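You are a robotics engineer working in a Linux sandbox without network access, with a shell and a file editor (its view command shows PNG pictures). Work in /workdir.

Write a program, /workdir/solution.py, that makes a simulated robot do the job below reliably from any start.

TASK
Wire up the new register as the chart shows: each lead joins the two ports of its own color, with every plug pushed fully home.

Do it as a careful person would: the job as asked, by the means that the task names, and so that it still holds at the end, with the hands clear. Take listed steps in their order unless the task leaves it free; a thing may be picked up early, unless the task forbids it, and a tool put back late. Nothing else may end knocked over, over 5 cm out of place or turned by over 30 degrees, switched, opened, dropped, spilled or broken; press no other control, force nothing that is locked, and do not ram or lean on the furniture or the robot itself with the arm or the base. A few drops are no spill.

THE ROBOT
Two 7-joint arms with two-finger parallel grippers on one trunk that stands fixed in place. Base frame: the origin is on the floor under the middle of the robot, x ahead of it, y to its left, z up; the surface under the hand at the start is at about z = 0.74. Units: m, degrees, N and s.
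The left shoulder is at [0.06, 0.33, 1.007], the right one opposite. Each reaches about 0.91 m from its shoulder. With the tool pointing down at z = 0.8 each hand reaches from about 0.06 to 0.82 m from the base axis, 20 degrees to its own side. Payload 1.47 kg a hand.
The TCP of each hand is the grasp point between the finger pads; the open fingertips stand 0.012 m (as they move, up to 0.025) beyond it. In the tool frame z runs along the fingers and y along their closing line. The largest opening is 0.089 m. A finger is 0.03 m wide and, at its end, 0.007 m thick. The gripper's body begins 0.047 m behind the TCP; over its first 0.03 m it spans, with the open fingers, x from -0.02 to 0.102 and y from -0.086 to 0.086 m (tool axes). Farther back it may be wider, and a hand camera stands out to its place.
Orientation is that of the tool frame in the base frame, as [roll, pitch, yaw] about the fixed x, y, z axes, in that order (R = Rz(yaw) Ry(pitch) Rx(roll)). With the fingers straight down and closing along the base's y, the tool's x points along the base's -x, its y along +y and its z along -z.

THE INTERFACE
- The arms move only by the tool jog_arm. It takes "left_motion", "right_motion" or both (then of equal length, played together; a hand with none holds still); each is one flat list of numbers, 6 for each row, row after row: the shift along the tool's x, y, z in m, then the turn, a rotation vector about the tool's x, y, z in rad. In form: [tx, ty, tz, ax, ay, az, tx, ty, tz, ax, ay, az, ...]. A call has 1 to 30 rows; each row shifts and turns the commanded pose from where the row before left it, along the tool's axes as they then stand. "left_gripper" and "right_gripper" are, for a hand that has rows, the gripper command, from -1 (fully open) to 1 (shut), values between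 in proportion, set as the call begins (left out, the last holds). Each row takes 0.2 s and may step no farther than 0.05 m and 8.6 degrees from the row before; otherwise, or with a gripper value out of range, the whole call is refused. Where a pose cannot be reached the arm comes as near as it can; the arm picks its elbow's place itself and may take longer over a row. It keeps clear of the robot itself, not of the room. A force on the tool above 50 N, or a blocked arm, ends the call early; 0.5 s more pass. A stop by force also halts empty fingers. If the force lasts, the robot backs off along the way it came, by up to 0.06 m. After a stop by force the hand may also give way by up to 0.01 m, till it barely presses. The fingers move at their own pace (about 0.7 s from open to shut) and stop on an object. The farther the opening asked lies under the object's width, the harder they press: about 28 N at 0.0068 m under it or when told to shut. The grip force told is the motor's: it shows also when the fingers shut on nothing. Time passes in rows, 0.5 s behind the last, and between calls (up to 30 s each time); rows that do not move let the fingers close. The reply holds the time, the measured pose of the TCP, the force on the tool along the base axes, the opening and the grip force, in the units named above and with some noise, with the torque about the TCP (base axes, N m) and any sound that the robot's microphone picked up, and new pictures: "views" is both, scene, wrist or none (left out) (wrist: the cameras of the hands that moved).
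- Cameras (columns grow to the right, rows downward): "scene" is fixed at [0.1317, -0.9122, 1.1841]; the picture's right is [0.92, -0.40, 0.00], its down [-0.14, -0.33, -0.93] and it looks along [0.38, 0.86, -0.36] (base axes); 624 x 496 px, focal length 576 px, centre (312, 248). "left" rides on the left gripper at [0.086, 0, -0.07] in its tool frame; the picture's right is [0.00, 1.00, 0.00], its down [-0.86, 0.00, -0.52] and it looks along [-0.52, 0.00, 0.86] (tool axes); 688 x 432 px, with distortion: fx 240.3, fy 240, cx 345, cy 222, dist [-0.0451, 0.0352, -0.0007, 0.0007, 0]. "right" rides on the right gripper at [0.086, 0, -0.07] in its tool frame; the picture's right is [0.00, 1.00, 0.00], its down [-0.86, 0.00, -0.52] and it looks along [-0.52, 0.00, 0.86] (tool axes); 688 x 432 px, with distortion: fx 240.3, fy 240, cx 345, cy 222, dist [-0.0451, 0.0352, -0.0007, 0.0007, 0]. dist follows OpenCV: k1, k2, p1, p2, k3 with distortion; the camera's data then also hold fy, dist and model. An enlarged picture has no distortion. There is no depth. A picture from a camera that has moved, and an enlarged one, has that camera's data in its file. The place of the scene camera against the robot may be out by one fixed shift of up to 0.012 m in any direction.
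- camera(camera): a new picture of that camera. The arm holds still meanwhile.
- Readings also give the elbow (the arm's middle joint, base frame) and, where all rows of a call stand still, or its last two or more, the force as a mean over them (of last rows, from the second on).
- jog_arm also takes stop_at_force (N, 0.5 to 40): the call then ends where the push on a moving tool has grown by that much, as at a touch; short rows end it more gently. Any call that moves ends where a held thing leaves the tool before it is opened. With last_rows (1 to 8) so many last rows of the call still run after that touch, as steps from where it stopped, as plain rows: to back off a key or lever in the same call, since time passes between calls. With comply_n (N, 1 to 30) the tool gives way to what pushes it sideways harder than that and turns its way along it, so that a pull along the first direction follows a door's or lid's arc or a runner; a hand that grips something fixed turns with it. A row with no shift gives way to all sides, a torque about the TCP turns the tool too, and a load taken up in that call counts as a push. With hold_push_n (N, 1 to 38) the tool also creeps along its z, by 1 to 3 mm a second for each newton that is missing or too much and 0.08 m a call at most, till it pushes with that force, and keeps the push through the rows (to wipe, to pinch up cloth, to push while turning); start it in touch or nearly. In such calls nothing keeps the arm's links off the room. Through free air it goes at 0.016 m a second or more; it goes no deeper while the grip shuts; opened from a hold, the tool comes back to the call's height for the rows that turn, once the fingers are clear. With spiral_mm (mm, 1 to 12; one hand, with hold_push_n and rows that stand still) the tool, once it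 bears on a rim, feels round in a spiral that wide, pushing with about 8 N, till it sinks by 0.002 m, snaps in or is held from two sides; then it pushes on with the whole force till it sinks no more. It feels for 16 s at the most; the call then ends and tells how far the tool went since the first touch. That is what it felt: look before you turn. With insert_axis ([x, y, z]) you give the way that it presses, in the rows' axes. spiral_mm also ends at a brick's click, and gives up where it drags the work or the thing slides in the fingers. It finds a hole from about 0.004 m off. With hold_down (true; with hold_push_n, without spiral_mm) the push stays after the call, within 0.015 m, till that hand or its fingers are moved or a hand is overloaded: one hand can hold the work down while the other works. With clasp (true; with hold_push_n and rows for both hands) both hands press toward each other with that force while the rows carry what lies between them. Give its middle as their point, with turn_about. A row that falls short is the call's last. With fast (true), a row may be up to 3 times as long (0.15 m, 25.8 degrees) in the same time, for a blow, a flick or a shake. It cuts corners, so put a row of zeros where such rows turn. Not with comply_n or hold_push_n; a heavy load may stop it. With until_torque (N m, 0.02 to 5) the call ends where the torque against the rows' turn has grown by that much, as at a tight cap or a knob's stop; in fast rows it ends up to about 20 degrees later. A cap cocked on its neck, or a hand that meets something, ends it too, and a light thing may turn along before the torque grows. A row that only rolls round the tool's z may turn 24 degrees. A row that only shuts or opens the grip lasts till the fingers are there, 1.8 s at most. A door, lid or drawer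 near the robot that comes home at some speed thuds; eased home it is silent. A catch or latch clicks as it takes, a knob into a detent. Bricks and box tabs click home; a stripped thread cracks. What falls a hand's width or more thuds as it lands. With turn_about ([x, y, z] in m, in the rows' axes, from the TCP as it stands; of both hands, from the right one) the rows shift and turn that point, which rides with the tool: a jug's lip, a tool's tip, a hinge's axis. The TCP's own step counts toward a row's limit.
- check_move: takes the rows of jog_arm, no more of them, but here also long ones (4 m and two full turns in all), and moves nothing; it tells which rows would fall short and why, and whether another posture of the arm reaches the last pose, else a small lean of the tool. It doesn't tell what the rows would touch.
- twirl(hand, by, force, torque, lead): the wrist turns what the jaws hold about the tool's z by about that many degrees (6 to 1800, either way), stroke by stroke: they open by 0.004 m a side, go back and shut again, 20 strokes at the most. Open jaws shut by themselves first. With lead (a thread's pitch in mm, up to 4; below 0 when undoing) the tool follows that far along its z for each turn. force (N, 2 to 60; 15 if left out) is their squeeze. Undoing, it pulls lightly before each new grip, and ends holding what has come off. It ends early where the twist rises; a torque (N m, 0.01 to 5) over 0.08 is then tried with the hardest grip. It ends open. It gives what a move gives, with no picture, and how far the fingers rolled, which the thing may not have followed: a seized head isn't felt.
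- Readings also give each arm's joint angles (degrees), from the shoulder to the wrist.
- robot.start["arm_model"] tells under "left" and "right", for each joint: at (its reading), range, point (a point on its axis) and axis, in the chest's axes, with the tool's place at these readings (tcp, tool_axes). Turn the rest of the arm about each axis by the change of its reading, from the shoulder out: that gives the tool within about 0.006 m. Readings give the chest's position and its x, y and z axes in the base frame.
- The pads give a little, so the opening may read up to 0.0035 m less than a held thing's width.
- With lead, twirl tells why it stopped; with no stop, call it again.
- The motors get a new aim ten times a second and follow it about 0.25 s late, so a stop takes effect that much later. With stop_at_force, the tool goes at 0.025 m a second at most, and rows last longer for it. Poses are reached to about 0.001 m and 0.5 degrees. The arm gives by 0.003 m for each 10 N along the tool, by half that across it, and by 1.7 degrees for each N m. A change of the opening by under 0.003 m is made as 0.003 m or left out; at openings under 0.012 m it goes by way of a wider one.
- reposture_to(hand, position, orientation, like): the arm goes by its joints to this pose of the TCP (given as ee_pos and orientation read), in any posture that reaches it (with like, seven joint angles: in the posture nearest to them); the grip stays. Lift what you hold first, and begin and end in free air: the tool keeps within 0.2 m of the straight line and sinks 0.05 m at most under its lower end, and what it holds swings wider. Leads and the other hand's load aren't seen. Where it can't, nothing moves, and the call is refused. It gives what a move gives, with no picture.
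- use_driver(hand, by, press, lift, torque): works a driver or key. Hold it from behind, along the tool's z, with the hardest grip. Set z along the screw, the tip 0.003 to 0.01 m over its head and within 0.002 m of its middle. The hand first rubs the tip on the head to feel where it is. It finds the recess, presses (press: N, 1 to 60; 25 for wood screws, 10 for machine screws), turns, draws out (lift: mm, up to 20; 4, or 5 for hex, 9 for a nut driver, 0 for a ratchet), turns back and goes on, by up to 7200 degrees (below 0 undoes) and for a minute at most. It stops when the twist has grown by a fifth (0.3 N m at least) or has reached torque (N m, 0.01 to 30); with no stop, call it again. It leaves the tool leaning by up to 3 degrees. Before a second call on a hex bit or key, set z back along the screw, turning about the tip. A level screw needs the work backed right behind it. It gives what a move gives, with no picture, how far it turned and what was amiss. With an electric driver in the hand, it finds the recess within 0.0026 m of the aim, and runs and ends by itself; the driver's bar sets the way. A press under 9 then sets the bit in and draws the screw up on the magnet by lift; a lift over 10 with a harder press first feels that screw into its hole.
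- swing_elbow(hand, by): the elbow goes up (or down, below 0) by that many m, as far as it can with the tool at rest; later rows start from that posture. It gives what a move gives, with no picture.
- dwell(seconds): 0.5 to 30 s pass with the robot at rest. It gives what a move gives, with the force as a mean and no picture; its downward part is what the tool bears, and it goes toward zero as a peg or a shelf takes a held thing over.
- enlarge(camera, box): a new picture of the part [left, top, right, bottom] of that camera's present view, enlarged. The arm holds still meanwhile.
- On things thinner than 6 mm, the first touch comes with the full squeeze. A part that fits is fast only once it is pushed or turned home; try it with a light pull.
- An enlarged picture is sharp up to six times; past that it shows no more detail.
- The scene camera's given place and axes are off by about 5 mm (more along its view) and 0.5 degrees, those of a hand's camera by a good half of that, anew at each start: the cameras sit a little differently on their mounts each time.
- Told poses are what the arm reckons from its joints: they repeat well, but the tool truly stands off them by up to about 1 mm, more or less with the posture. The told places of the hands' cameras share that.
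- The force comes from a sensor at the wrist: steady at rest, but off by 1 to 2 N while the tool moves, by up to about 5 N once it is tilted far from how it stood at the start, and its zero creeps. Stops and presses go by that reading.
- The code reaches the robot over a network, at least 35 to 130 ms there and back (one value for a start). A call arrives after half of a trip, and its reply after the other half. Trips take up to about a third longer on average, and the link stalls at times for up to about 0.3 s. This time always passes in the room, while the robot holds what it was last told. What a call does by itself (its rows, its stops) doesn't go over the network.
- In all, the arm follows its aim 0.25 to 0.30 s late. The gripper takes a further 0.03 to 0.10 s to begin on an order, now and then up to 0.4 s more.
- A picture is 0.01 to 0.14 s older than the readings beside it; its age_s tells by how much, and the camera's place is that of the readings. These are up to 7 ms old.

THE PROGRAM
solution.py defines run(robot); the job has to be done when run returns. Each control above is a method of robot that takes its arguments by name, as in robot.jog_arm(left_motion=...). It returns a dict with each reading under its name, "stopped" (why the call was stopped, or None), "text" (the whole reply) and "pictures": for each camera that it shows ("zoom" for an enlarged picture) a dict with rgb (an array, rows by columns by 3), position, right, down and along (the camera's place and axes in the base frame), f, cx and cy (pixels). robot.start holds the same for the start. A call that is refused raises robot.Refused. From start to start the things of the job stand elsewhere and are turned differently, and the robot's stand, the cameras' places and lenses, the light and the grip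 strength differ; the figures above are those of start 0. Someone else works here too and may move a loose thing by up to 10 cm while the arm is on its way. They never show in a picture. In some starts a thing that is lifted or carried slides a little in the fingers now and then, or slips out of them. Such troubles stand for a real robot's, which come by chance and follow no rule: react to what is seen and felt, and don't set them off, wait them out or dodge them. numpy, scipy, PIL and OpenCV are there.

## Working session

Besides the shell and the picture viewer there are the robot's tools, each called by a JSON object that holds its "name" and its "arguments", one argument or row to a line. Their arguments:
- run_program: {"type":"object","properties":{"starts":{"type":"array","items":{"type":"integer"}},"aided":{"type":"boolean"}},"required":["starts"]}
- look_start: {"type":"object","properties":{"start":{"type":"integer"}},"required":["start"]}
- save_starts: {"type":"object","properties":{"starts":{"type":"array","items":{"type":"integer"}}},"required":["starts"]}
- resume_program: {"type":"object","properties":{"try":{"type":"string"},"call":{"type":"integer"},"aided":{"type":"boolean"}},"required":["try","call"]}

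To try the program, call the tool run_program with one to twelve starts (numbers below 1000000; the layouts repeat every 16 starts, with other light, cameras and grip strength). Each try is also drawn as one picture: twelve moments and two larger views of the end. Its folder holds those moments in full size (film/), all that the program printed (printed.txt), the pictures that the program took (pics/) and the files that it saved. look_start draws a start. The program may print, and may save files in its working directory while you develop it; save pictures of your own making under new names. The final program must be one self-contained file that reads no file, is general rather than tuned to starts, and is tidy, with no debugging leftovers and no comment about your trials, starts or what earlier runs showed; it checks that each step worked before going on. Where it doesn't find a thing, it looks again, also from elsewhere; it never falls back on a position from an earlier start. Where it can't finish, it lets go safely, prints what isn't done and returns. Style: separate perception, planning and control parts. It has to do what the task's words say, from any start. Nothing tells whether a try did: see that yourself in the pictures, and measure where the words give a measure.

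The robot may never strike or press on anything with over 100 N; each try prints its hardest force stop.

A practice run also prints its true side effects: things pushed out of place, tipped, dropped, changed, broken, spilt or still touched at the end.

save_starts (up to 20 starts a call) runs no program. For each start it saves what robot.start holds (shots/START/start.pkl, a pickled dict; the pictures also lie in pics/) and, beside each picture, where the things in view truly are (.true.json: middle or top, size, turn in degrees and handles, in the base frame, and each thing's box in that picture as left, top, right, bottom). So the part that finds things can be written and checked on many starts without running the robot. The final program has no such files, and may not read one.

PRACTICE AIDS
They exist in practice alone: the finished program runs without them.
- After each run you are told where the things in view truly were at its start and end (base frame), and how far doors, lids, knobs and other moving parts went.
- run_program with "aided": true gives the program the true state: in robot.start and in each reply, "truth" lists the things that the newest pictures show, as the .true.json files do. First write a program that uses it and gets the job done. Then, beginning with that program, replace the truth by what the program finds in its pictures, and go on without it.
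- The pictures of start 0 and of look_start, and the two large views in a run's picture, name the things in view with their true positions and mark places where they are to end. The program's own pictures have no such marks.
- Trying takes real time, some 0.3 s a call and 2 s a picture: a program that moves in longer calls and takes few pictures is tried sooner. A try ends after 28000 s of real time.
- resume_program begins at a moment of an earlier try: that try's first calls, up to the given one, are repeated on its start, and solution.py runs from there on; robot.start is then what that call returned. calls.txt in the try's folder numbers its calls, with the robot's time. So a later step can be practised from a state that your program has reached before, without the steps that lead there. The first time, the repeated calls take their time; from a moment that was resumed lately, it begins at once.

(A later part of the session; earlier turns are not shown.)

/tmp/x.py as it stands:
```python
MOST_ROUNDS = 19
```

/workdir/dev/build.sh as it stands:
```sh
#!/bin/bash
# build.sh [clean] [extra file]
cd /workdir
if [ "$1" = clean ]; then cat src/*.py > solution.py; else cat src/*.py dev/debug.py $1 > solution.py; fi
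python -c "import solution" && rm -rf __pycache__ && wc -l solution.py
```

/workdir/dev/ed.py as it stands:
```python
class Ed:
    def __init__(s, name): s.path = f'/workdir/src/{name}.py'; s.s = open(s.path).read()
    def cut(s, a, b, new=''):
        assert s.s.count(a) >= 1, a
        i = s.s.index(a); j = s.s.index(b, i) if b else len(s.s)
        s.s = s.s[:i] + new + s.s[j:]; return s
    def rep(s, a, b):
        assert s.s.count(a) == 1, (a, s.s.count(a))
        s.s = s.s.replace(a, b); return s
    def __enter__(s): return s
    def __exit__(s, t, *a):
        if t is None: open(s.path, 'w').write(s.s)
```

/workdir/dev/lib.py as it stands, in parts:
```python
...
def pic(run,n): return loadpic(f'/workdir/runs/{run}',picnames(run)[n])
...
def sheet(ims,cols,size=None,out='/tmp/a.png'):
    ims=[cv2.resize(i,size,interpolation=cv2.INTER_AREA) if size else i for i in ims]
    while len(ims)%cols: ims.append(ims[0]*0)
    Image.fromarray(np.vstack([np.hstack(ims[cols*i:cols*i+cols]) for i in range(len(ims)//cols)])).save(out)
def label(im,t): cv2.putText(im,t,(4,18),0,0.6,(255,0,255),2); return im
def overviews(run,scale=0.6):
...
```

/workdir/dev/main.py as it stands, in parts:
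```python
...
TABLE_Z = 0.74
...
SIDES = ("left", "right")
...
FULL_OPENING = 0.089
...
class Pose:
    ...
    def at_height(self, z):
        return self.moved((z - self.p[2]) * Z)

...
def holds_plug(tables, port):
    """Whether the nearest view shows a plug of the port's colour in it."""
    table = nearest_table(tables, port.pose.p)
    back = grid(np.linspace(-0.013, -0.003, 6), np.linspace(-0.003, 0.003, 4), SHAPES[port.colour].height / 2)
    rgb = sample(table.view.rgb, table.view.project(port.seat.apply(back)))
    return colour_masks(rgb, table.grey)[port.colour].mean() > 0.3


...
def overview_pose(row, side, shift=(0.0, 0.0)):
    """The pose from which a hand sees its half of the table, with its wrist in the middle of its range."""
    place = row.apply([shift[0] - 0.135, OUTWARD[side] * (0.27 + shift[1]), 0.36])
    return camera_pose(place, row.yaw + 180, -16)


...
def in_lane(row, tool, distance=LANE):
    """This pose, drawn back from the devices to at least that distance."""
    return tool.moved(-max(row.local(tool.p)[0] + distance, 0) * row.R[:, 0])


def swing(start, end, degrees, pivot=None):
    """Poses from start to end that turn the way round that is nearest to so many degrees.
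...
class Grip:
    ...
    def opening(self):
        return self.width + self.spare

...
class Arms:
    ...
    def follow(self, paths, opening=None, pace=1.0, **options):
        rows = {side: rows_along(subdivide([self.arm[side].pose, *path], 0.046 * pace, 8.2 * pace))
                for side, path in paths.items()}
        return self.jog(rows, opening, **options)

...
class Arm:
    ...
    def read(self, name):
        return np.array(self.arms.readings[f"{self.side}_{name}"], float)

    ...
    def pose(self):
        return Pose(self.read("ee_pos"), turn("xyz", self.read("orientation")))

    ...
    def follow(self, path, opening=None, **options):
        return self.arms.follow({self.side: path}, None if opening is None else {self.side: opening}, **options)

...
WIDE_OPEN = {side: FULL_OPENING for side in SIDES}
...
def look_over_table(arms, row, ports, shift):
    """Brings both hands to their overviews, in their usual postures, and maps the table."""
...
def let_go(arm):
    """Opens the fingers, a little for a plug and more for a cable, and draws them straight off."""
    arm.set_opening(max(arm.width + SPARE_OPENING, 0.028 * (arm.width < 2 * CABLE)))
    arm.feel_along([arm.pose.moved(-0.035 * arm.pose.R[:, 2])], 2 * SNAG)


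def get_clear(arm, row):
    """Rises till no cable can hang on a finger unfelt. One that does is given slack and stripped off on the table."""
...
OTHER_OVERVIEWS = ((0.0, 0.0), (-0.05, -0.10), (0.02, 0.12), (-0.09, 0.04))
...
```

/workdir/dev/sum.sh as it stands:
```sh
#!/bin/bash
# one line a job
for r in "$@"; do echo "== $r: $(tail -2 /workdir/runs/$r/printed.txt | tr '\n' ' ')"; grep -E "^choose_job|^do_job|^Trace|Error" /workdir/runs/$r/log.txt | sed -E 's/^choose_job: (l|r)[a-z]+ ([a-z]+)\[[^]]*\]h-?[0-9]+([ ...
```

View /tmp/a.png

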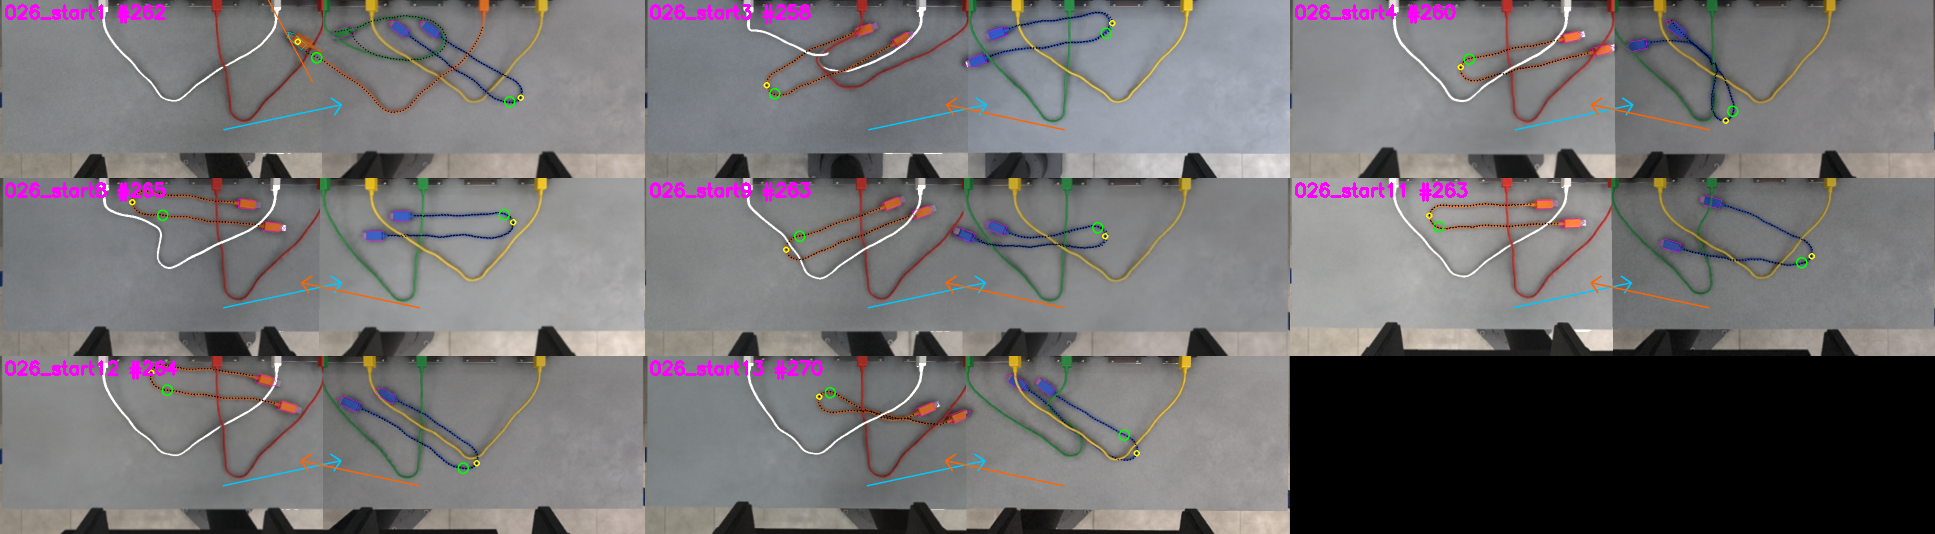

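```bash
cd /workdir && cat > /tmp/e3.py <<'E'
import sys; sys.path.insert(0,'/workdir/dev')
from ed import Ed
with Ed('50_control') as e:
    e.rep('''        grippers = {} if opening is None else {f"{side}_gripper": 1 - 2 * opening[side] / FULL_OPENING for side in opening}
''','''        grippers = {f"{side}_gripper": max(1 - 2 * gap / FULL_OPENING, -1) for side, gap in (opening or {}).items()}
''')
    e.cut("def look_over_table(","    for side, arm in arms.arm.items():\n        joints",'''def look_over_table(arms, row, ports, shift):
    """Brings both hands to their overviews, in their usual postures, and maps the table."""
    def path(arm):
        drawn_back = in_lane(row, arm.pose.at_height(max(arm.pose.p[2], TABLE_Z + 0.13)), 0.14)
        return [drawn_back, *swing(drawn_back, goals[arm.side], arm.unwinding)]

    goals = {side: overview_pose(row, side, shift) for side in SIDES}
    if not arms.follow({side: path(arm) for side, arm in arms.arm.items()}, WIDE_OPEN):
        for arm in arms.arm.values():
            get_clear(arm, row)
        arms.follow({side: path(arm) for side, arm in arms.arm.items()}, WIDE_OPEN)
''')
    e.rep('''def look_at_grip(arm, row, ports, job):''','''def take_stock(arms, row, ports, overview):
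    """Maps the table. A port whose plug shows neither in this overview nor in the next counts as empty again."""
    tables = look_over_table(arms, row, ports, OVERVIEWS[overview])
    doubtful = [port for port in ports if port.filled and not holds_plug(tables, port)]
    if not doubtful:
        return tables
    tables = look_over_table(arms, row, ports, OVERVIEWS[(overview + 1) % len(OVERVIEWS)])
    for port in doubtful:
        port.filled = holds_plug(tables, port)
    return look_over_table(arms, row, ports, OVERVIEWS[overview])


def look_at_grip(arm, row, ports, job):''')
    e.rep('''WIDE_OPEN = {side: FULL_OPENING for side in SIDES}
''','''WIDE_OPEN = {side: FULL_OPENING for side in SIDES}
OVERVIEWS = ((0.0, 0.0), (-0.05, -0.10), (0.02, 0.12), (-0.09, 0.04))  # shifts of the cameras: ahead and outward
''')
    e.rep('''OTHER_OVERVIEWS = ((0.0, 0.0), (-0.05, -0.10), (0.02, 0.12), (-0.09, 0.04))
''','')
    e.rep("tables = look_over_table(arms, row, ports, OTHER_OVERVIEWS[fruitless])","tables = take_stock(arms, row, ports, fruitless)")
    e.rep("len(OTHER_OVERVIEWS)","len(OVERVIEWS)")
    e.rep('''    except Setback:
        let_go(arm)
        raise
''','''    except (Setback, arms.robot.Refused):
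        let_go(arm)
        raise
''')
    e.rep('''    except Setback:
        if arm.width > 0.001:''','''    except (Setback, arms.robot.Refused):
        if arm.width > 0.001:''')
    e.rep("            except Setback as setback:","            except (Setback, arms.robot.Refused) as setback:")
E
python /tmp/e3.py; echo "MOST_ROUNDS = 22" > /tmp/x.py; dev/build.sh /tmp/x.py
```

```text
1867 solution.py
```

{"name": "run_program", "arguments": {
  "starts": [17,19,20,24,25,27,28,29],
  "aided": true
}}

```text
start 17: the program ran to its end; ended at 934 s after 557 calls; force stops 0; side effects: none; picture: runs/027_start17/film.png
truly, at the start (base frame, m): white lead middle [0.457, 0.227, 0.743]; white plug middle [0.429, 0.061, 0.746], turned 177.0 degrees; white plug middle [0.471, 0.112, 0.746], turned 177.0 degrees; blue lead middle [0.455, -0.395, 0.743]; blue plug middle [0.541, -0.253, 0.745], turned -37.0 degrees; blue plug middle [0.542, -0.316, 0.745], turned -38.0 degrees; red lead middle [0.363, 0.145, 0.743]; red plug middle [0.334, -0.021, 0.745], turned 176.0 degrees; red plug middle [0.377, 0.03, 0.745], turned 176.0 degrees; green lead middle [0.538, -0.255, 0.745]; green plug middle [0.478, -0.102, 0.745], turned 21.0 degrees; green plug middle [0.534, -0.138, 0.745], turned 21.0 degrees; orange lead middle [0.52, 0.154, 0.743]; orange plug middle [0.509, -0.016, 0.747], turned -178.0 degrees; orange plug middle [0.546, 0.039, 0.747], turned -178.0 degrees; yellow lead middle [0.373, -0.365, 0.744]
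truly, at the end (base frame, m): white lead middle [0.472, 0.175, 0.755]; white plug middle [0.584, 0.01, 0.776], turned -90.0 degrees; white plug middle [0.584, 0.325, 0.776], turned -90.0 degrees; blue lead middle [0.417, -0.032, 0.769]; blue plug middle [0.496, -0.051, 0.752], turned 72.0 degrees; blue plug middle [0.583, -0.034, 0.776], turned 90.0 degrees; red lead middle [0.452, 0.033, 0.754]; red plug middle [0.583, -0.078, 0.776], turned -90.0 degrees; red plug middle [0.583, 0.118, 0.775], turned -90.0 degrees; green lead middle [0.45, -0.226, 0.755]; green plug middle [0.583, -0.122, 0.776], turned -90.0 degrees; green plug middle [0.583, -0.305, 0.776], turned -90.0 degrees; orange lead middle [0.52, 0.155, 0.743]; orange plug middle [0.509, -0.015, 0.747], turned -178.0 degrees; orange plug middle [0.546, 0.039, 0.747], turned -178.0 degrees; yellow lead middle [0.472, -0.344, 0.754]
blue lead: the plug lies on its side; looking again.
blue lead: the plug lies on its side; looking again.
blue lead: the plug did not go in; looking again.
green lead: it was held back on the way; looking again.
green lead: a finger came down on something; looking again.
blue lead: it is no longer where it lay; looking again.
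blue lead: it is no longer where it lay; looking again.
blue lead: it is no longer where it lay; looking again.
blue lead: it is no longer where it lay; looking again.
Not done: the blue, orange lead(s).
clock 934.3 calls 557

start 19: the program ran to its end; ended at 994 s after 542 calls; force stops 0; side effects: none; picture: runs/027_start19/film.png
truly, at the start (base frame, m): white lead middle [0.584, 0.041, 0.743]; white plug middle [0.507, -0.111, 0.746], turned 164.0 degrees; white plug middle [0.553, -0.065, 0.747], turned 150.0 degrees; blue lead middle [0.634, -0.375, 0.743]; blue plug middle [0.579, -0.218, 0.745], turned 20.0 degrees; blue plug middle [0.634, -0.256, 0.745], turned 20.0 degrees; red lead middle [0.41, 0.041, 0.742]; red plug middle [0.437, -0.125, 0.745], turned -165.0 degrees; red plug middle [0.461, -0.063, 0.745], turned -165.0 degrees; green lead middle [0.515, -0.47, 0.743]; green plug middle [0.51, -0.302, 0.745], turned -4.0 degrees; green plug middle [0.545, -0.358, 0.745], turned -4.0 degrees; orange lead middle [0.562, 0.092, 0.745]; orange plug middle [0.62, -0.065, 0.747], turned -150.0 degrees; orange plug middle [0.632, -0.006, 0.747], turned -157.0 degrees; yellow lead middle [0.451, -0.43, 0.743]
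truly, at the end (base frame, m): white lead middle [0.605, 0.08, 0.763]; white plug middle [0.684, -0.09, 0.776], turned -91.0 degrees; white plug middle [0.684, 0.225, 0.776], turned -90.0 degrees; blue lead middle [0.585, -0.01, 0.761]; blue plug middle [0.683, 0.135, 0.777], turned -90.0 degrees; blue plug middle [0.683, -0.134, 0.776], turned -90.0 degrees; red lead middle [0.552, -0.065, 0.755]; red plug middle [0.683, -0.178, 0.776], turned -90.0 degrees; red plug middle [0.683, 0.018, 0.776], turned -90.0 degrees; green lead middle [0.553, -0.336, 0.753]; green plug middle [0.683, -0.222, 0.776], turned -89.0 degrees; green plug middle [0.683, -0.405, 0.776], turned -90.0 degrees; orange lead middle [0.578, -0.4, 0.763]; orange plug middle [0.685, -0.266, 0.776], turned -90.0 degrees; orange plug middle [0.685, -0.515, 0.776], turned 90.0 degrees; yellow lead middle [0.57, -0.473, 0.756]
blue lead: the plug lies on its side; looking again.
blue lead: the plug lies on its side; looking again.
All leads are plugged in.
clock 993.8 calls 542

start 20: the program ran to its end; ended at 1186 s after 665 calls; force stops 1, the hardest at 50 N; side effects: orange till lead a on the floor; orange till lead b on the floor; picture: runs/027_start20/film.png
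truly, at the start (base frame, m): white lead middle [0.348, 0.159, 0.753]; white plug middle [0.43, 0.02, 0.746], turned -85.0 degrees; white plug middle [0.429, 0.075, 0.746], turned 102.0 degrees; blue lead middle [0.458, -0.337, 0.743]; blue plug middle [0.496, -0.173, 0.745], turned -18.0 degrees; blue plug middle [0.515, -0.236, 0.745], turned -20.0 degrees; red lead middle [0.269, 0.195, 0.724]; red plug middle [0.346, 0.033, 0.745], turned -155.0 degrees; red plug middle [0.334, 0.138, 0.746], turned -162.0 degrees; green lead middle [0.401, -0.342, 0.743]; green plug middle [0.372, -0.176, 0.745], turned 4.0 degrees; green plug middle [0.415, -0.227, 0.745], turned 3.0 degrees; orange lead middle [0.48, 0.094, 0.743]; orange plug middle [0.501, -0.076, 0.747], turned -167.0 degrees; orange plug middle [0.527, -0.014, 0.747], turned -167.0 degrees; yellow lead middle [0.282, -0.411, 0.736]
truly, at the end (base frame, m): white lead middle [0.472, 0.177, 0.759]; white plug middle [0.583, 0.01, 0.776], turned -91.0 degrees; white plug middle [0.584, 0.325, 0.776], turned -40.0 degrees; blue lead middle [0.462, 0.09, 0.761]; blue plug middle [0.583, 0.235, 0.776], turned -90.0 degrees; blue plug middle [0.583, -0.034, 0.776], turned -91.0 degrees; red lead middle [0.457, 0.035, 0.755]; red plug middle [0.583, -0.078, 0.776], turned -90.0 degrees; red plug middle [0.583, 0.118, 0.776], turned -91.0 degrees; green lead middle [0.455, -0.234, 0.766]; green plug middle [0.583, -0.123, 0.776], turned -89.0 degrees; green plug middle [0.583, -0.305, 0.775], turned -92.0 degrees; orange lead middle [0.316, -0.266, 0.016]; orange plug middle [0.238, -0.421, 0.01], turned -14.0 degrees; orange plug middle [0.25, -0.334, 0.007], turned -35.0 degrees; yellow lead middle [0.473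, -0.353, 0.762]
orange lead: the plug did not go in; looking again.
orange lead: the plug lies on its side; looking again.
orange lead: the plug lies on its side; looking again.
orange lead: the plug lies on its side; looking again.
orange lead: the plug lies on its side; looking again.
Not done: the orange lead(s).
clock 1186.4 calls 665

start 24: the program ran to its end; ended at 1555 s after 1029 calls; force stops 0; side effects: none; picture: runs/027_start24/film.png
truly, at the start (base frame, m): white lead middle [0.457, 0.093, 0.743]; white plug middle [0.389, -0.061, 0.746], turned 162.0 degrees; white plug middle [0.442, -0.022, 0.746], turned 162.0 degrees; blue lead middle [0.504, -0.37, 0.743]; blue plug middle [0.486, -0.203, 0.745], turned 0.0 degrees; blue plug middle [0.525, -0.257, 0.745], turned 0.0 degrees; red lead middle [0.345, 0.127, 0.743]; red plug middle [0.343, -0.042, 0.745], turned -175.0 degrees; red plug middle [0.377, 0.015, 0.745], turned -175.0 degrees; green lead middle [0.478, -0.247, 0.743]; green plug middle [0.488, -0.081, 0.745], turned -4.0 degrees; green plug middle [0.524, -0.138, 0.745], turned -4.0 degrees; orange lead middle [0.54, 0.17, 0.743]; orange plug middle [0.502, 0.003, 0.747], turned 173.0 degrees; orange plug middle [0.547, 0.052, 0.747], turned 173.0 degrees; yellow lead middle [0.326, -0.334, 0.743]
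truly, at the end (base frame, m): white lead middle [0.472, 0.175, 0.755]; white plug middle [0.584, 0.01, 0.776], turned -90.0 degrees; white plug middle [0.584, 0.325, 0.776], turned -90.0 degrees; blue lead middle [0.462, 0.092, 0.756]; blue plug middle [0.583, 0.235, 0.777], turned -90.0 degrees; blue plug middle [0.583, -0.034, 0.776], turned -91.0 degrees; red lead middle [0.453, 0.036, 0.754]; red plug middle [0.583, -0.078, 0.776], turned -90.0 degrees; red plug middle [0.583, 0.118, 0.775], turned -90.0 degrees; green lead middle [0.451, -0.225, 0.753]; green plug middle [0.583, -0.122, 0.776], turned -90.0 degrees; orange lead middle [0.419, -0.32, 0.752]; orange plug middle [0.585, -0.415, 0.776], turned -91.0 degrees; orange plug middle [0.5, -0.171, 0.75], turned -51.0 degrees; yellow lead middle [0.47, -0.373, 0.757]; yellow plug middle [0.585, -0.21, 0.776], turned -90.0 degrees
blue lead: the plug did not go in; looking again.
blue lead: the plug did not go in; looking again.
blue lead: the plug did not go in; looking again.
blue lead: a finger came down on something; looking again.
blue lead: the plug did not go in; looking again.
blue lead: a finger came down on something; looking again.
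blue lead: a finger came down on something; looking again.
orange lead: it slipped out of the fingers; looking again.
orange lead: the plug did not go in; looking again.
Not done: the orange lead(s).
clock 1554.6 calls 1029

start 25: the program ran to its end; ended at 1461 s after 912 calls; force stops 0; side effects: none; picture: runs/027_start25/film.png
truly, at the start (base frame, m): white lead middle [0.448, 0.19, 0.744]; white plug middle [0.433, 0.023, 0.746], turned -175.0 degrees; white plug middle [0.472, 0.077, 0.747], turned 178.0 degrees; blue lead middle [0.478, -0.266, 0.743]; blue plug middle [0.486, -0.097, 0.745], turned -23.0 degrees; blue plug middle [0.501, -0.162, 0.745], turned -23.0 degrees; red lead middle [0.358, 0.135, 0.743]; red plug middle [0.341, -0.033, 0.745], turned 180.0 degrees; red plug middle [0.38, 0.021, 0.745], turned 180.0 degrees; green lead middle [0.433, -0.304, 0.743]; green plug middle [0.414, -0.136, 0.745], turned 1.0 degrees; green plug middle [0.454, -0.19, 0.745], turned 1.0 degrees; orange lead middle [0.488, 0.155, 0.743]; orange plug middle [0.531, -0.008, 0.747], turned -161.0 degrees; orange plug middle [0.548, 0.051, 0.747], turned -159.0 degrees; yellow lead middle [0.323, -0.327, 0.743]
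truly, at the end (base frame, m): white lead middle [0.473, 0.185, 0.756]; white plug middle [0.584, 0.01, 0.776], turned -91.0 degrees; white plug middle [0.583, 0.324, 0.775], turned -89.0 degrees; blue lead middle [0.479, 0.112, 0.761]; blue plug middle [0.583, -0.034, 0.776], turned -90.0 degrees; blue plug middle [0.583, 0.234, 0.776], turned -88.0 degrees; red lead middle [0.454, 0.038, 0.753]; red plug middle [0.583, -0.078, 0.776], turned -90.0 degrees; red plug middle [0.583, 0.118, 0.776], turned -90.0 degrees; green lead middle [0.451, -0.227, 0.753]; green plug middle [0.583, -0.122, 0.776], turned -90.0 degrees; orange lead middle [0.433, -0.218, 0.757]; orange plug middle [0.585, -0.166, 0.776], turned 90.0 degrees; orange plug middle [0.48, -0.383, 0.748], turned -126.0 degrees; yellow lead middle [0.468, -0.359, 0.757]; yellow plug middle [0.585, -0.21, 0.776], turned -89.0 degrees
yellow lead: the plug did not go in; looking again.
blue lead: it slipped out of the fingers; looking again.
orange lead: it was held back on the way; looking again.
orange lead: a finger came down on something; looking again.
orange lead: the plug did not go in; looking again.
orange lead: there is no room for the fingers; looking again.
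orange lead: a finger came down on something; looking again.
orange lead: the plug did not go in; looking again.
Not done: the orange lead(s).
clock 1460.7 calls 912

start 27: the program ran to its end; ended at 1370 s after 827 calls; force stops 0; side effects: none; picture: runs/027_start27/film.png
truly, at the start (base frame, m): white lead middle [0.375, 0.254, 0.743]; white plug middle [0.372, 0.085, 0.746], turned -175.0 degrees; white plug middle [0.406, 0.142, 0.746], turned -175.0 degrees; blue lead middle [0.479, -0.367, 0.743]; blue plug middle [0.458, -0.201, 0.745], turned 1.0 degrees; blue plug middle [0.498, -0.251, 0.745], turned 1.0 degrees; red lead middle [0.312, 0.075, 0.743]; red plug middle [0.283, -0.091, 0.745], turned 176.0 degrees; red plug middle [0.326, -0.04, 0.745], turned 176.0 degrees; green lead middle [0.455, -0.233, 0.743]; green plug middle [0.436, -0.065, 0.745], turned 1.0 degrees; green plug middle [0.476, -0.119, 0.745], turned 1.0 degrees; orange lead middle [0.468, 0.203, 0.743]; orange plug middle [0.456, 0.033, 0.747], turned -178.0 degrees; orange plug middle [0.493, 0.088, 0.747], turned -178.0 degrees; yellow lead middle [0.313, -0.335, 0.743]
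truly, at the end (base frame, m): white lead middle [0.422, 0.225, 0.755]; white plug middle [0.534, 0.06, 0.776], turned -90.0 degrees; white plug middle [0.534, 0.375, 0.776], turned -89.0 degrees; blue lead middle [0.412, 0.141, 0.756]; blue plug middle [0.533, 0.284, 0.776], turned -89.0 degrees; blue plug middle [0.533, 0.016, 0.776], turned -90.0 degrees; red lead middle [0.403, 0.085, 0.754]; red plug middle [0.533, -0.028, 0.776], turned -90.0 degrees; red plug middle [0.533, 0.168, 0.776], turned -90.0 degrees; green lead middle [0.408, -0.198, 0.756]; green plug middle [0.533, -0.073, 0.775], turned -88.0 degrees; green plug middle [0.533, -0.255, 0.776], turned -90.0 degrees; orange lead middle [0.378, -0.259, 0.757]; orange plug middle [0.417, -0.06, 0.748], turned 158.0 degrees; orange plug middle [0.535, -0.364, 0.776], turned 88.0 degrees; yellow lead middle [0.419, -0.322, 0.759]
orange lead: the plug did not go in; looking again.
orange lead: the plug did not go in; looking again.
orange lead: the plug lies on its side; looking again.
orange lead: the plug lies on its side; looking again.
orange lead: the plug lies on its side; looking again.
Not done: the orange lead(s).
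clock 1369.9 calls 827

start 28: the program ran to its end; ended at 1019 s after 529 calls; force stops 0; side effects: none; picture: runs/027_start28/film.png
truly, at the start (base frame, m): white lead middle [0.35, 0.121, 0.743]; white plug middle [0.34, -0.048, 0.746], turned -177.0 degrees; white plug middle [0.376, 0.008, 0.746], turned -177.0 degrees; blue lead middle [0.412, -0.325, 0.744]; blue plug middle [0.454, -0.159, 0.745], turned -24.0 degrees; blue plug middle [0.47, -0.231, 0.745], turned -8.0 degrees; red lead middle [0.291, 0.16, 0.743]; red plug middle [0.275, -0.008, 0.745], turned -179.0 degrees; red plug middle [0.314, 0.046, 0.745], turned -179.0 degrees; green lead middle [0.386, -0.34, 0.744]; green plug middle [0.367, -0.172, 0.745], turned -2.0 degrees; green plug middle [0.404, -0.227, 0.746], turned -2.0 degrees; orange lead middle [0.494, 0.134, 0.743]; orange plug middle [0.446, -0.027, 0.747], turned 163.0 degrees; orange plug middle [0.499, 0.014, 0.747], turned 163.0 degrees; yellow lead middle [0.254, -0.307, 0.742]
truly, at the end (base frame, m): white lead middle [0.42, 0.174, 0.755]; white plug middle [0.534, 0.01, 0.776], turned -90.0 degrees; white plug middle [0.534, 0.325, 0.776], turned -90.0 degrees; blue lead middle [0.413, 0.089, 0.756]; blue plug middle [0.533, 0.235, 0.776], turned -90.0 degrees; blue plug middle [0.533, -0.034, 0.776], turned -91.0 degrees; red lead middle [0.403, 0.036, 0.755]; red plug middle [0.533, -0.078, 0.776], turned -90.0 degrees; red plug middle [0.533, 0.118, 0.776], turned -90.0 degrees; green lead middle [0.423, -0.253, 0.754]; green plug middle [0.533, -0.123, 0.776], turned -89.0 degrees; green plug middle [0.533, -0.306, 0.776], turned -87.0 degrees; orange lead middle [0.393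, -0.215, 0.752]; orange plug middle [0.506, -0.177, 0.748], turned 83.0 degrees; orange plug middle [0.535, -0.167, 0.775], turned 92.0 degrees; yellow lead middle [0.42, -0.364, 0.753]
orange lead: the plug lies on its side; looking again.
orange lead: the plug lies on its side; looking again.
orange lead: it was held back on the way; looking again.
orange lead: a finger came down on something; looking again.
orange lead: there is no room for the fingers; looking again.
orange lead: it was held back on the way; looking again.
orange lead: a finger came down on something; looking again.
Not done: the orange lead(s).
clock 1018.7 calls 529

start 29: the program ran to its end; ended at 1019 s after 535 calls; force stops 0; side effects: none; picture: runs/027_start29/film.png
truly, at the start (base frame, m): white lead middle [0.395, 0.21, 0.743]; white plug middle [0.351, 0.047, 0.746], turned 171.0 degrees; white plug middle [0.398, 0.094, 0.746], turned 171.0 degrees; blue lead middle [0.41, -0.247, 0.744]; blue plug middle [0.477, -0.094, 0.746], turned -31.0 degrees; blue plug middle [0.489, -0.159, 0.746], turned -30.0 degrees; red lead middle [0.327, 0.306, 0.743]; red plug middle [0.31, 0.138, 0.745], turned 180.0 degrees; red plug middle [0.349, 0.192, 0.745], turned 180.0 degrees; green lead middle [0.426, -0.174, 0.743]; green plug middle [0.351, -0.024, 0.745], turned 21.0 degrees; green plug middle [0.407, -0.059, 0.745], turned 22.0 degrees; orange lead middle [0.437, 0.188, 0.743]; orange plug middle [0.429, 0.02, 0.747], turned -156.0 degrees; orange plug middle [0.443, 0.085, 0.747], turned -156.0 degrees; yellow lead middle [0.262, -0.241, 0.743]
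truly, at the end (base frame, m): white lead middle [0.421, 0.273, 0.755]; white plug middle [0.534, 0.11, 0.776], turned -90.0 degrees; white plug middle [0.534, 0.425, 0.775], turned -89.0 degrees; blue lead middle [0.375, 0.098, 0.774]; blue plug middle [0.419, 0.057, 0.753], turned -157.0 degrees; blue plug middle [0.533, 0.066, 0.776], turned 90.0 degrees; red lead middle [0.405, 0.14, 0.753]; red plug middle [0.533, 0.022, 0.776], turned -90.0 degrees; red plug middle [0.533, 0.218, 0.776], turned -90.0 degrees; green lead middle [0.41, -0.137, 0.754]; green plug middle [0.533, -0.022, 0.776], turned -90.0 degrees; green plug middle [0.533, -0.205, 0.776], turned -91.0 degrees; orange lead middle [0.416, -0.218, 0.757]; orange plug middle [0.535, -0.066, 0.776], turned 90.0 degrees; orange plug middle [0.535, -0.315, 0.776], turned 89.0 degrees; yellow lead middle [0.419, -0.273, 0.756]
orange lead: the fingers did not get a clean hold; looking again.
blue lead: a finger came down on something; looking again.
blue lead: it was held back on the way; looking again.
blue lead: a finger came down on something; looking again.
blue lead: the fingers did not get a clean hold; looking again.
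blue lead: a finger came down on something; looking again.
blue lead: it is no longer where it lay; looking again.
Not done: the blue lead(s).
clock 1019.3 calls 535
```

```bash
cd /workdir && dev/sum.sh 027_start{17,19,20,24,25,27,28,29} | sed 's/^\([a-z.]*; \)\{6\}//'; cat > /tmp/ov2.py <<'E'
import sys; sys.path.insert(0,'/workdir/dev')
from lib import *
# the overviews after each Lift
ims=[]
for run in sys.argv[1:]:
    L=[l for l in open(f'/workdir/runs/{run}/log.txt') if l.startswith('choose_job')]; o=overviews(run,0.37)
    ims+=[o[i+1] for i,l in enumerate(L) if '> Lift' in l and i+1<len(o)]
sheet(ims,4)
E
python /tmp/ov2.py 027_start{17,19,20,24,25,27,28,29}
```

```text
== 027_start17: Not done: the blue, orange lead(s). clock 934.3 calls 557 
r.yellow; r.blue:C0.00>Lif; l.blue!the plug lies on its side; r.blue!the plug lies on its side; r.blueSIDE:body1.24>Plu; l.blue!the plug did not go in; r.blue; r.green:C0.64>Plu!it was held back on the wa; r.green!a finger came down on some; r.green:C0.92>Plu; l.blue:C0.52>Plu!it is no longer where it l; l.blue:C0.64>Plu!it is no longer where it l; r.green:C0.36>Plu; r.green; l.blue:body5.09>Plu!it is no longer where it l; l.blue:body5.33>Plu!it is no longer where it l; 
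== 027_start19: All leads are plugged in. clock 993.8 calls 542 
r.white; r.red; r.blue:C0.00>Lif; r.blue!the plug lies on its side; r.blue!the plug lies on its side; r.blueSIDE:body1.20>Plu; r.blue; l.orange:C0.08>Lif; r.orange:C0.02>Lif; r.orange; l.blue; r.orange; 
== 027_start20: Not done: the orange lead(s). clock 1186.4 calls 665 
r.green; l.white:C0.92>Plu; r.white; r.blue:C0.04>Lif; l.blue; r.blue; l.orange:C0.02>Lif; r.orange!the plug did not go in; r.orange:C0.08>Lif; r.orange!the plug lies on its side; l.orange!the plug lies on its side; l.orangeSIDE:body1.20>Plu; r.orange!the plug lies on its side; r.orangeSIDE:body1.20>Plu; r.orange!the plug lies on its side; r.orangeSIDE:body1.71>Plu; 
== 027_start24: Not done: the orange lead(s). clock 1554.6 calls 1029 
r.yellow; l.green; r.blue:C0.00>Lif; l.blue!the plug did not go in; r.blue; l.blue!the plug did not go in; l.blue!the plug did not go in; l.blue:C0.60>Plu!a finger came down on some; l.blue!the plug did not go in; l.blue:C0.95>Plu!a finger came down on some; l.blue:C1.90>Plu!a finger came down on some; l.blue; l.orange:C0.84>Lif!it slipped out of the fing; r.orange:C0.08>Lif; r.orange; l.orange!the plug did not go in; 
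== 027_start25: Not done: the orange lead(s). clock 1460.7 calls 912 
l.green; r.yellow!the plug did not go in; r.yellow; r.blue:C0.00>Lif!it slipped out of the fing; l.blue:C0.08>Lif; l.blue; r.blue; l.orange:C0.00>Lif!it was held back on the wa; l.orange:C0.92>Lif!a finger came down on some; l.orange:C1.24>Lif; r.orange!the plug did not go in; r.orange:C0.57>Lif; r.orange:C0.59>Plu!there is no room for the f; r.orange:C1.50>Plu!a finger came down on some; r.orange!the plug did not go in; l.orange; 
== 027_start27: Not done: the orange lead(s). clock 1369.9 calls 827 
l.yellow; l.green; r.blue:C0.00>Lif; l.blue; r.blue; l.orange:C0.08>Lif; r.orange!the plug did not go in; r.orange:C0.19>Lif; r.orange; l.orange!the plug did not go in; r.orange:C1.17>Plu; r.orange!the plug lies on its side; r.orangeSIDE:body1.64>Plu; l.orange!the plug lies on its side; l.orangeSIDE:body1.22>Plu; r.orange!the plug lies on its side; 
== 027_start28: Not done: the orange lead(s). clock 1018.7 calls 529 
r.green:C0.36>Plu; r.green; l.yellow; r.blue:C0.26>Lif; l.blue; r.blue; l.orange:C0.48>Lif; r.orange!the plug lies on its side; l.orange; r.orange!the plug lies on its side; l.orangeSIDE:body1.20>Plu; r.orange:C0.90>Plu!it was held back on the wa; r.orange:C0.44>Plu!a finger came down on some; r.orange!there is no room for the f; r.orange:C0.75>Plu!it was held back on the wa; r.orange:C1.32>Plu!a finger came down on some; 
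== 027_start29: Not done: the blue lead(s). clock 1019.3 calls 535 
l.yellow; l.green; l.orange:C0.08>Lif; r.orange!the fingers did not get a ; l.orange:C0.36>Plu; r.orange; l.orange; r.blue:C0.60>Lif!a finger came down on some; r.blue:C0.96>Lif!it was held back on the wa; r.blue:C0.10>Lif; l.blue:C2.24>Lif; r.blue; l.blue!a finger came down on some; l.blue:C1.08>Plu!the fingers did not get a ; l.blue:C1.47>Plu!a finger came down on some; l.blue:C1.23>Plu!it is no longer where it l; 
```

View /tmp/a.png

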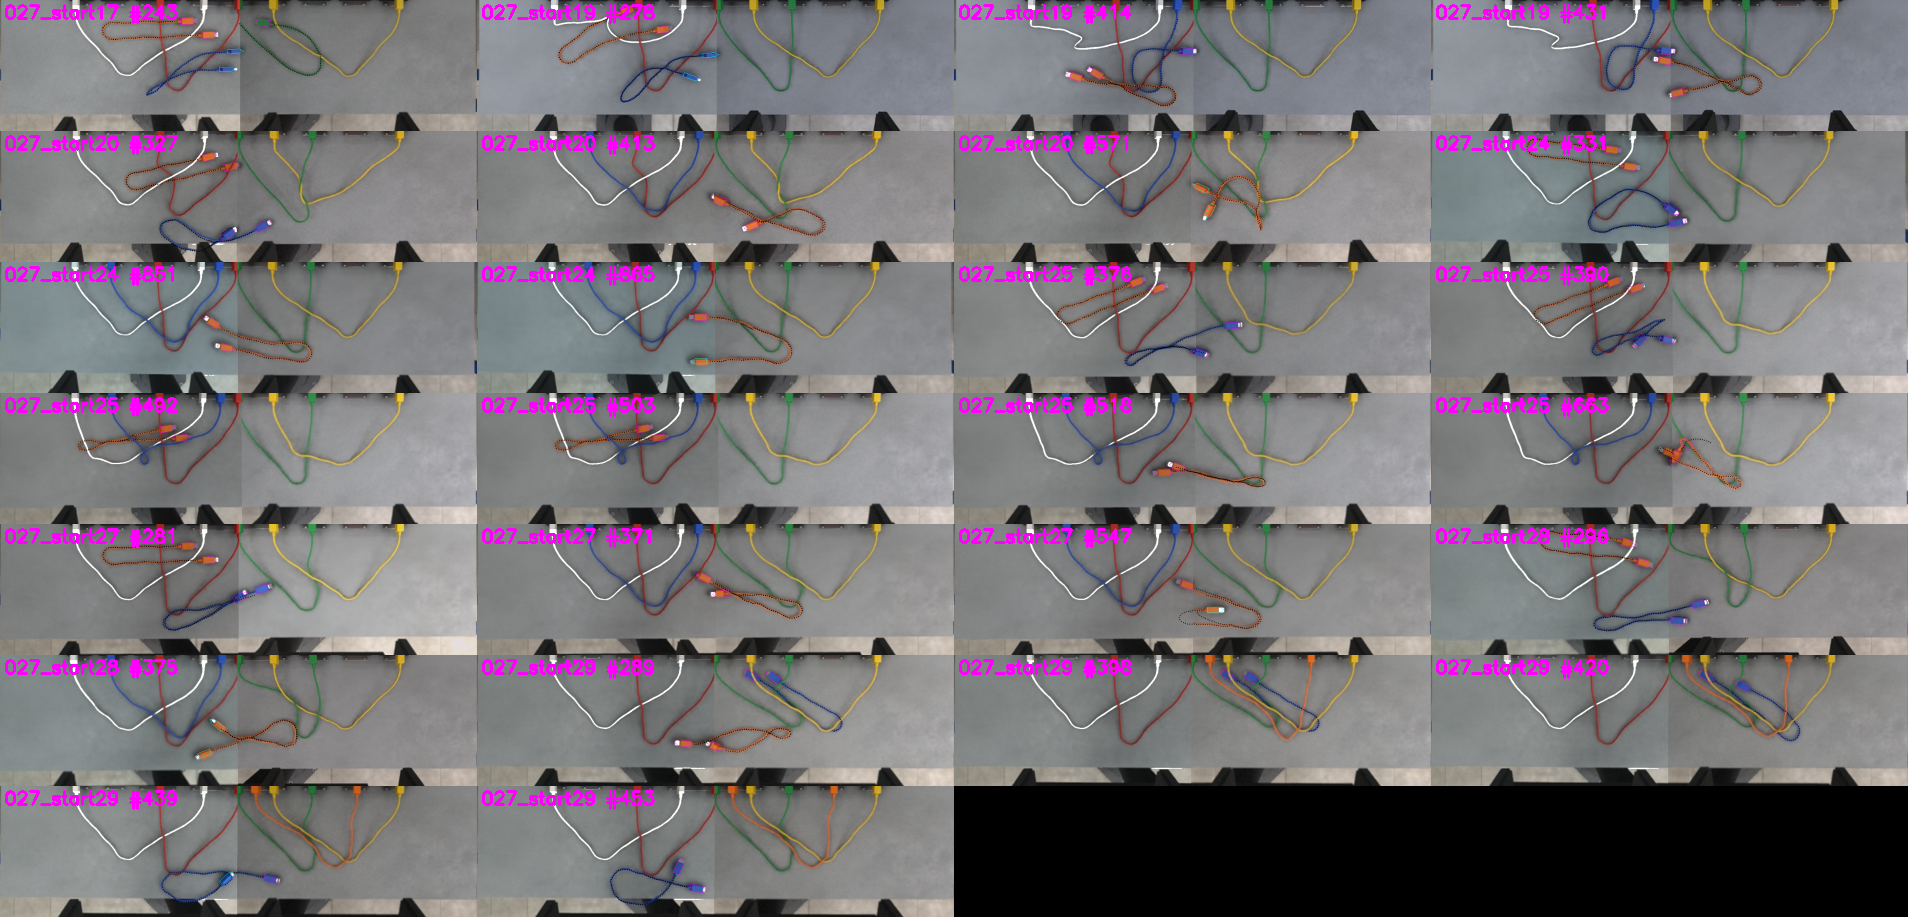

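```bash
cd /workdir && cat > /tmp/f1.py <<'E'
import sys; sys.path.insert(0,'/workdir/dev')
from lib import *
# hover and held pictures of failed insertions
ims=[]
for run in sys.argv[1:]:
    L=open(f'/workdir/runs/{run}/log.txt').read().split('choose_job')
    for b in L:
        if 'did not go in' in b:
            ns=[int(x) for x in re.findall(r'#(\d+) enlarge',b)]; k=b.count('look_at_grip')
            print(run,ns[k-1],b.split('\n')[0][:50],re.search(r'take_hold: w (\S+) z (\S+)',b).groups(),re.findall(r'measure_held_plug: (None|\[\S+)',b),[t for t in re.findall(r'push_home: False \w+ tip \[(\S+),',b)])
            for n in (ns[k-1],ns[k]):
                im=pic(run,n)['rgb']; h,w=im.shape[:2]; c=im[:,w//2-150:w//2+150]
                ims.append(label(np.ascontiguousarray(cv2.resize(c,(240,346))),f'{run[-2:]} #{n}'))
sheet(ims,8)
E
python /tmp/f1.py 027_start{17,20,24,25,27}
```

```text
027_start17 287 : left blue[436.0, -97.0]h-49 body[433.0, -93.0] t ('0.0181', '0.7706') ['[9.5,', '[1.2,', '[-2.0,', 'None'] ['22.5', '14.5', '15.3', '15.0']
027_start20 416 : right orange[345.0, -201.0]h113 body[347.0, -205 ('0.0171', '0.7708') ['[4.7,', '[-0.2,', '[-0.9,', '[-8.2,', '[-3.7,', '[0.4,'] ['5.4', '5.2', '22.2', '6.5', '3.3', '11.1']
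027_start24 334 : left blue[388.0, -105.0]h-127 body[391.0, -101.0 ('0.018', '0.7673') ['[-1.4,', '[-0.5,', '[-0.4,', '[-0.1,', '[0.5,', '[-0.2,'] ['1.2', '0.4', '0.5', '0.5', '0.3', '0.4']
027_start24 451 : left blue[498.0, 228.0]h45 body[495.0, 225.0] t5 ('0.018', '0.7669') ['[-0.4,', '[0.1,', '[-0.8,', '[0.2,', '[0.2,', '[0.2,'] ['0.9', '0.9', '0.7', '1.4', '1.3', '1.3']
027_start24 541 : left blue[502.0, 242.0]h4 body[497.0, 241.0] t5  ('0.018', '0.7667') ['[-1.5,', '[-0.5,', '[-0.5,', '[0.7,', '[0.4,', '[0.0,'] ['1.0', '0.5', '0.3', '0.3', '0.9', '1.6']
027_start24 647 : left blue[502.0, 244.0]h4 body[497.0, 243.0] t5  ('0.018', '0.7672') ['[1.6,', '[-3.8,', '[1.0,', '[-0.4,', '[0.2,', '[-0.5,'] ['4.3', '0.6', '0.8', '0.8', '0.6', '0.5']
027_start24 907 : left orange[335.0, -91.0]h88 body[334.0, -96.0]  ('0.0172', '0.7668') ['[7.2,', '[8.4,', '[9.0,', '[8.7,', '[8.6,', '[6.6,'] ['11.5', '18.2', '18.1', '18.7', '19.4', '18.6']
027_start25 251 : right yellow[334.0, -232.0]h99 body[335.0, -237. ('0.0167', '0.7675') ['[0.9,', '[-0.3,', '[-0.1,', '[0.6,', '[-1.3,', '[0.9,'] ['-2.1', '-2.1', '-2.2', '-2.5', '0.7', '0.8']
027_start25 521 : right orange[401.0, -63.0]h70 body[399.0, -67.0] ('0.0172', '0.7684') ['[7.0,', '[0.1,', '[-0.3,', '[0.5,', '[-0.2,', '[-0.3,'] ['5.6', '5.6', '5.7', '6.2', '5.7', '22.9']
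027_start25 698 : right orange[443.0, -86.0]h65 body[441.0, -91.0] ('0.0167', '0.7669') ['[8.4,', '[-6.0,', '[0.9,', '[-7.9,', '[-0.1,', '[1.2,'] ['25.6', '19.2', '17.4', '12.9', '12.7', '10.6']
027_start27 374 : right orange[361.0, -68.0]h94 body[362.0, -73.0] ('0.0172', '0.7706') ['[7.0,', '[-0.7,', '[-0.0,', '[-0.2,', '[6.1,', '[8.8,'] ['6.4', '6.0', '22.6', '16.0', '18.2', '19.8']
027_start27 597 : left orange[320.0, -172.0]h97 body[321.0, -177.0 ('0.0168', '0.7665') ['[4.5,', '[-0.1,', '[4.9,', '[8.6,', 'None'] ['21.2', '21.1', '19.1', '19.0', '18.8']
```

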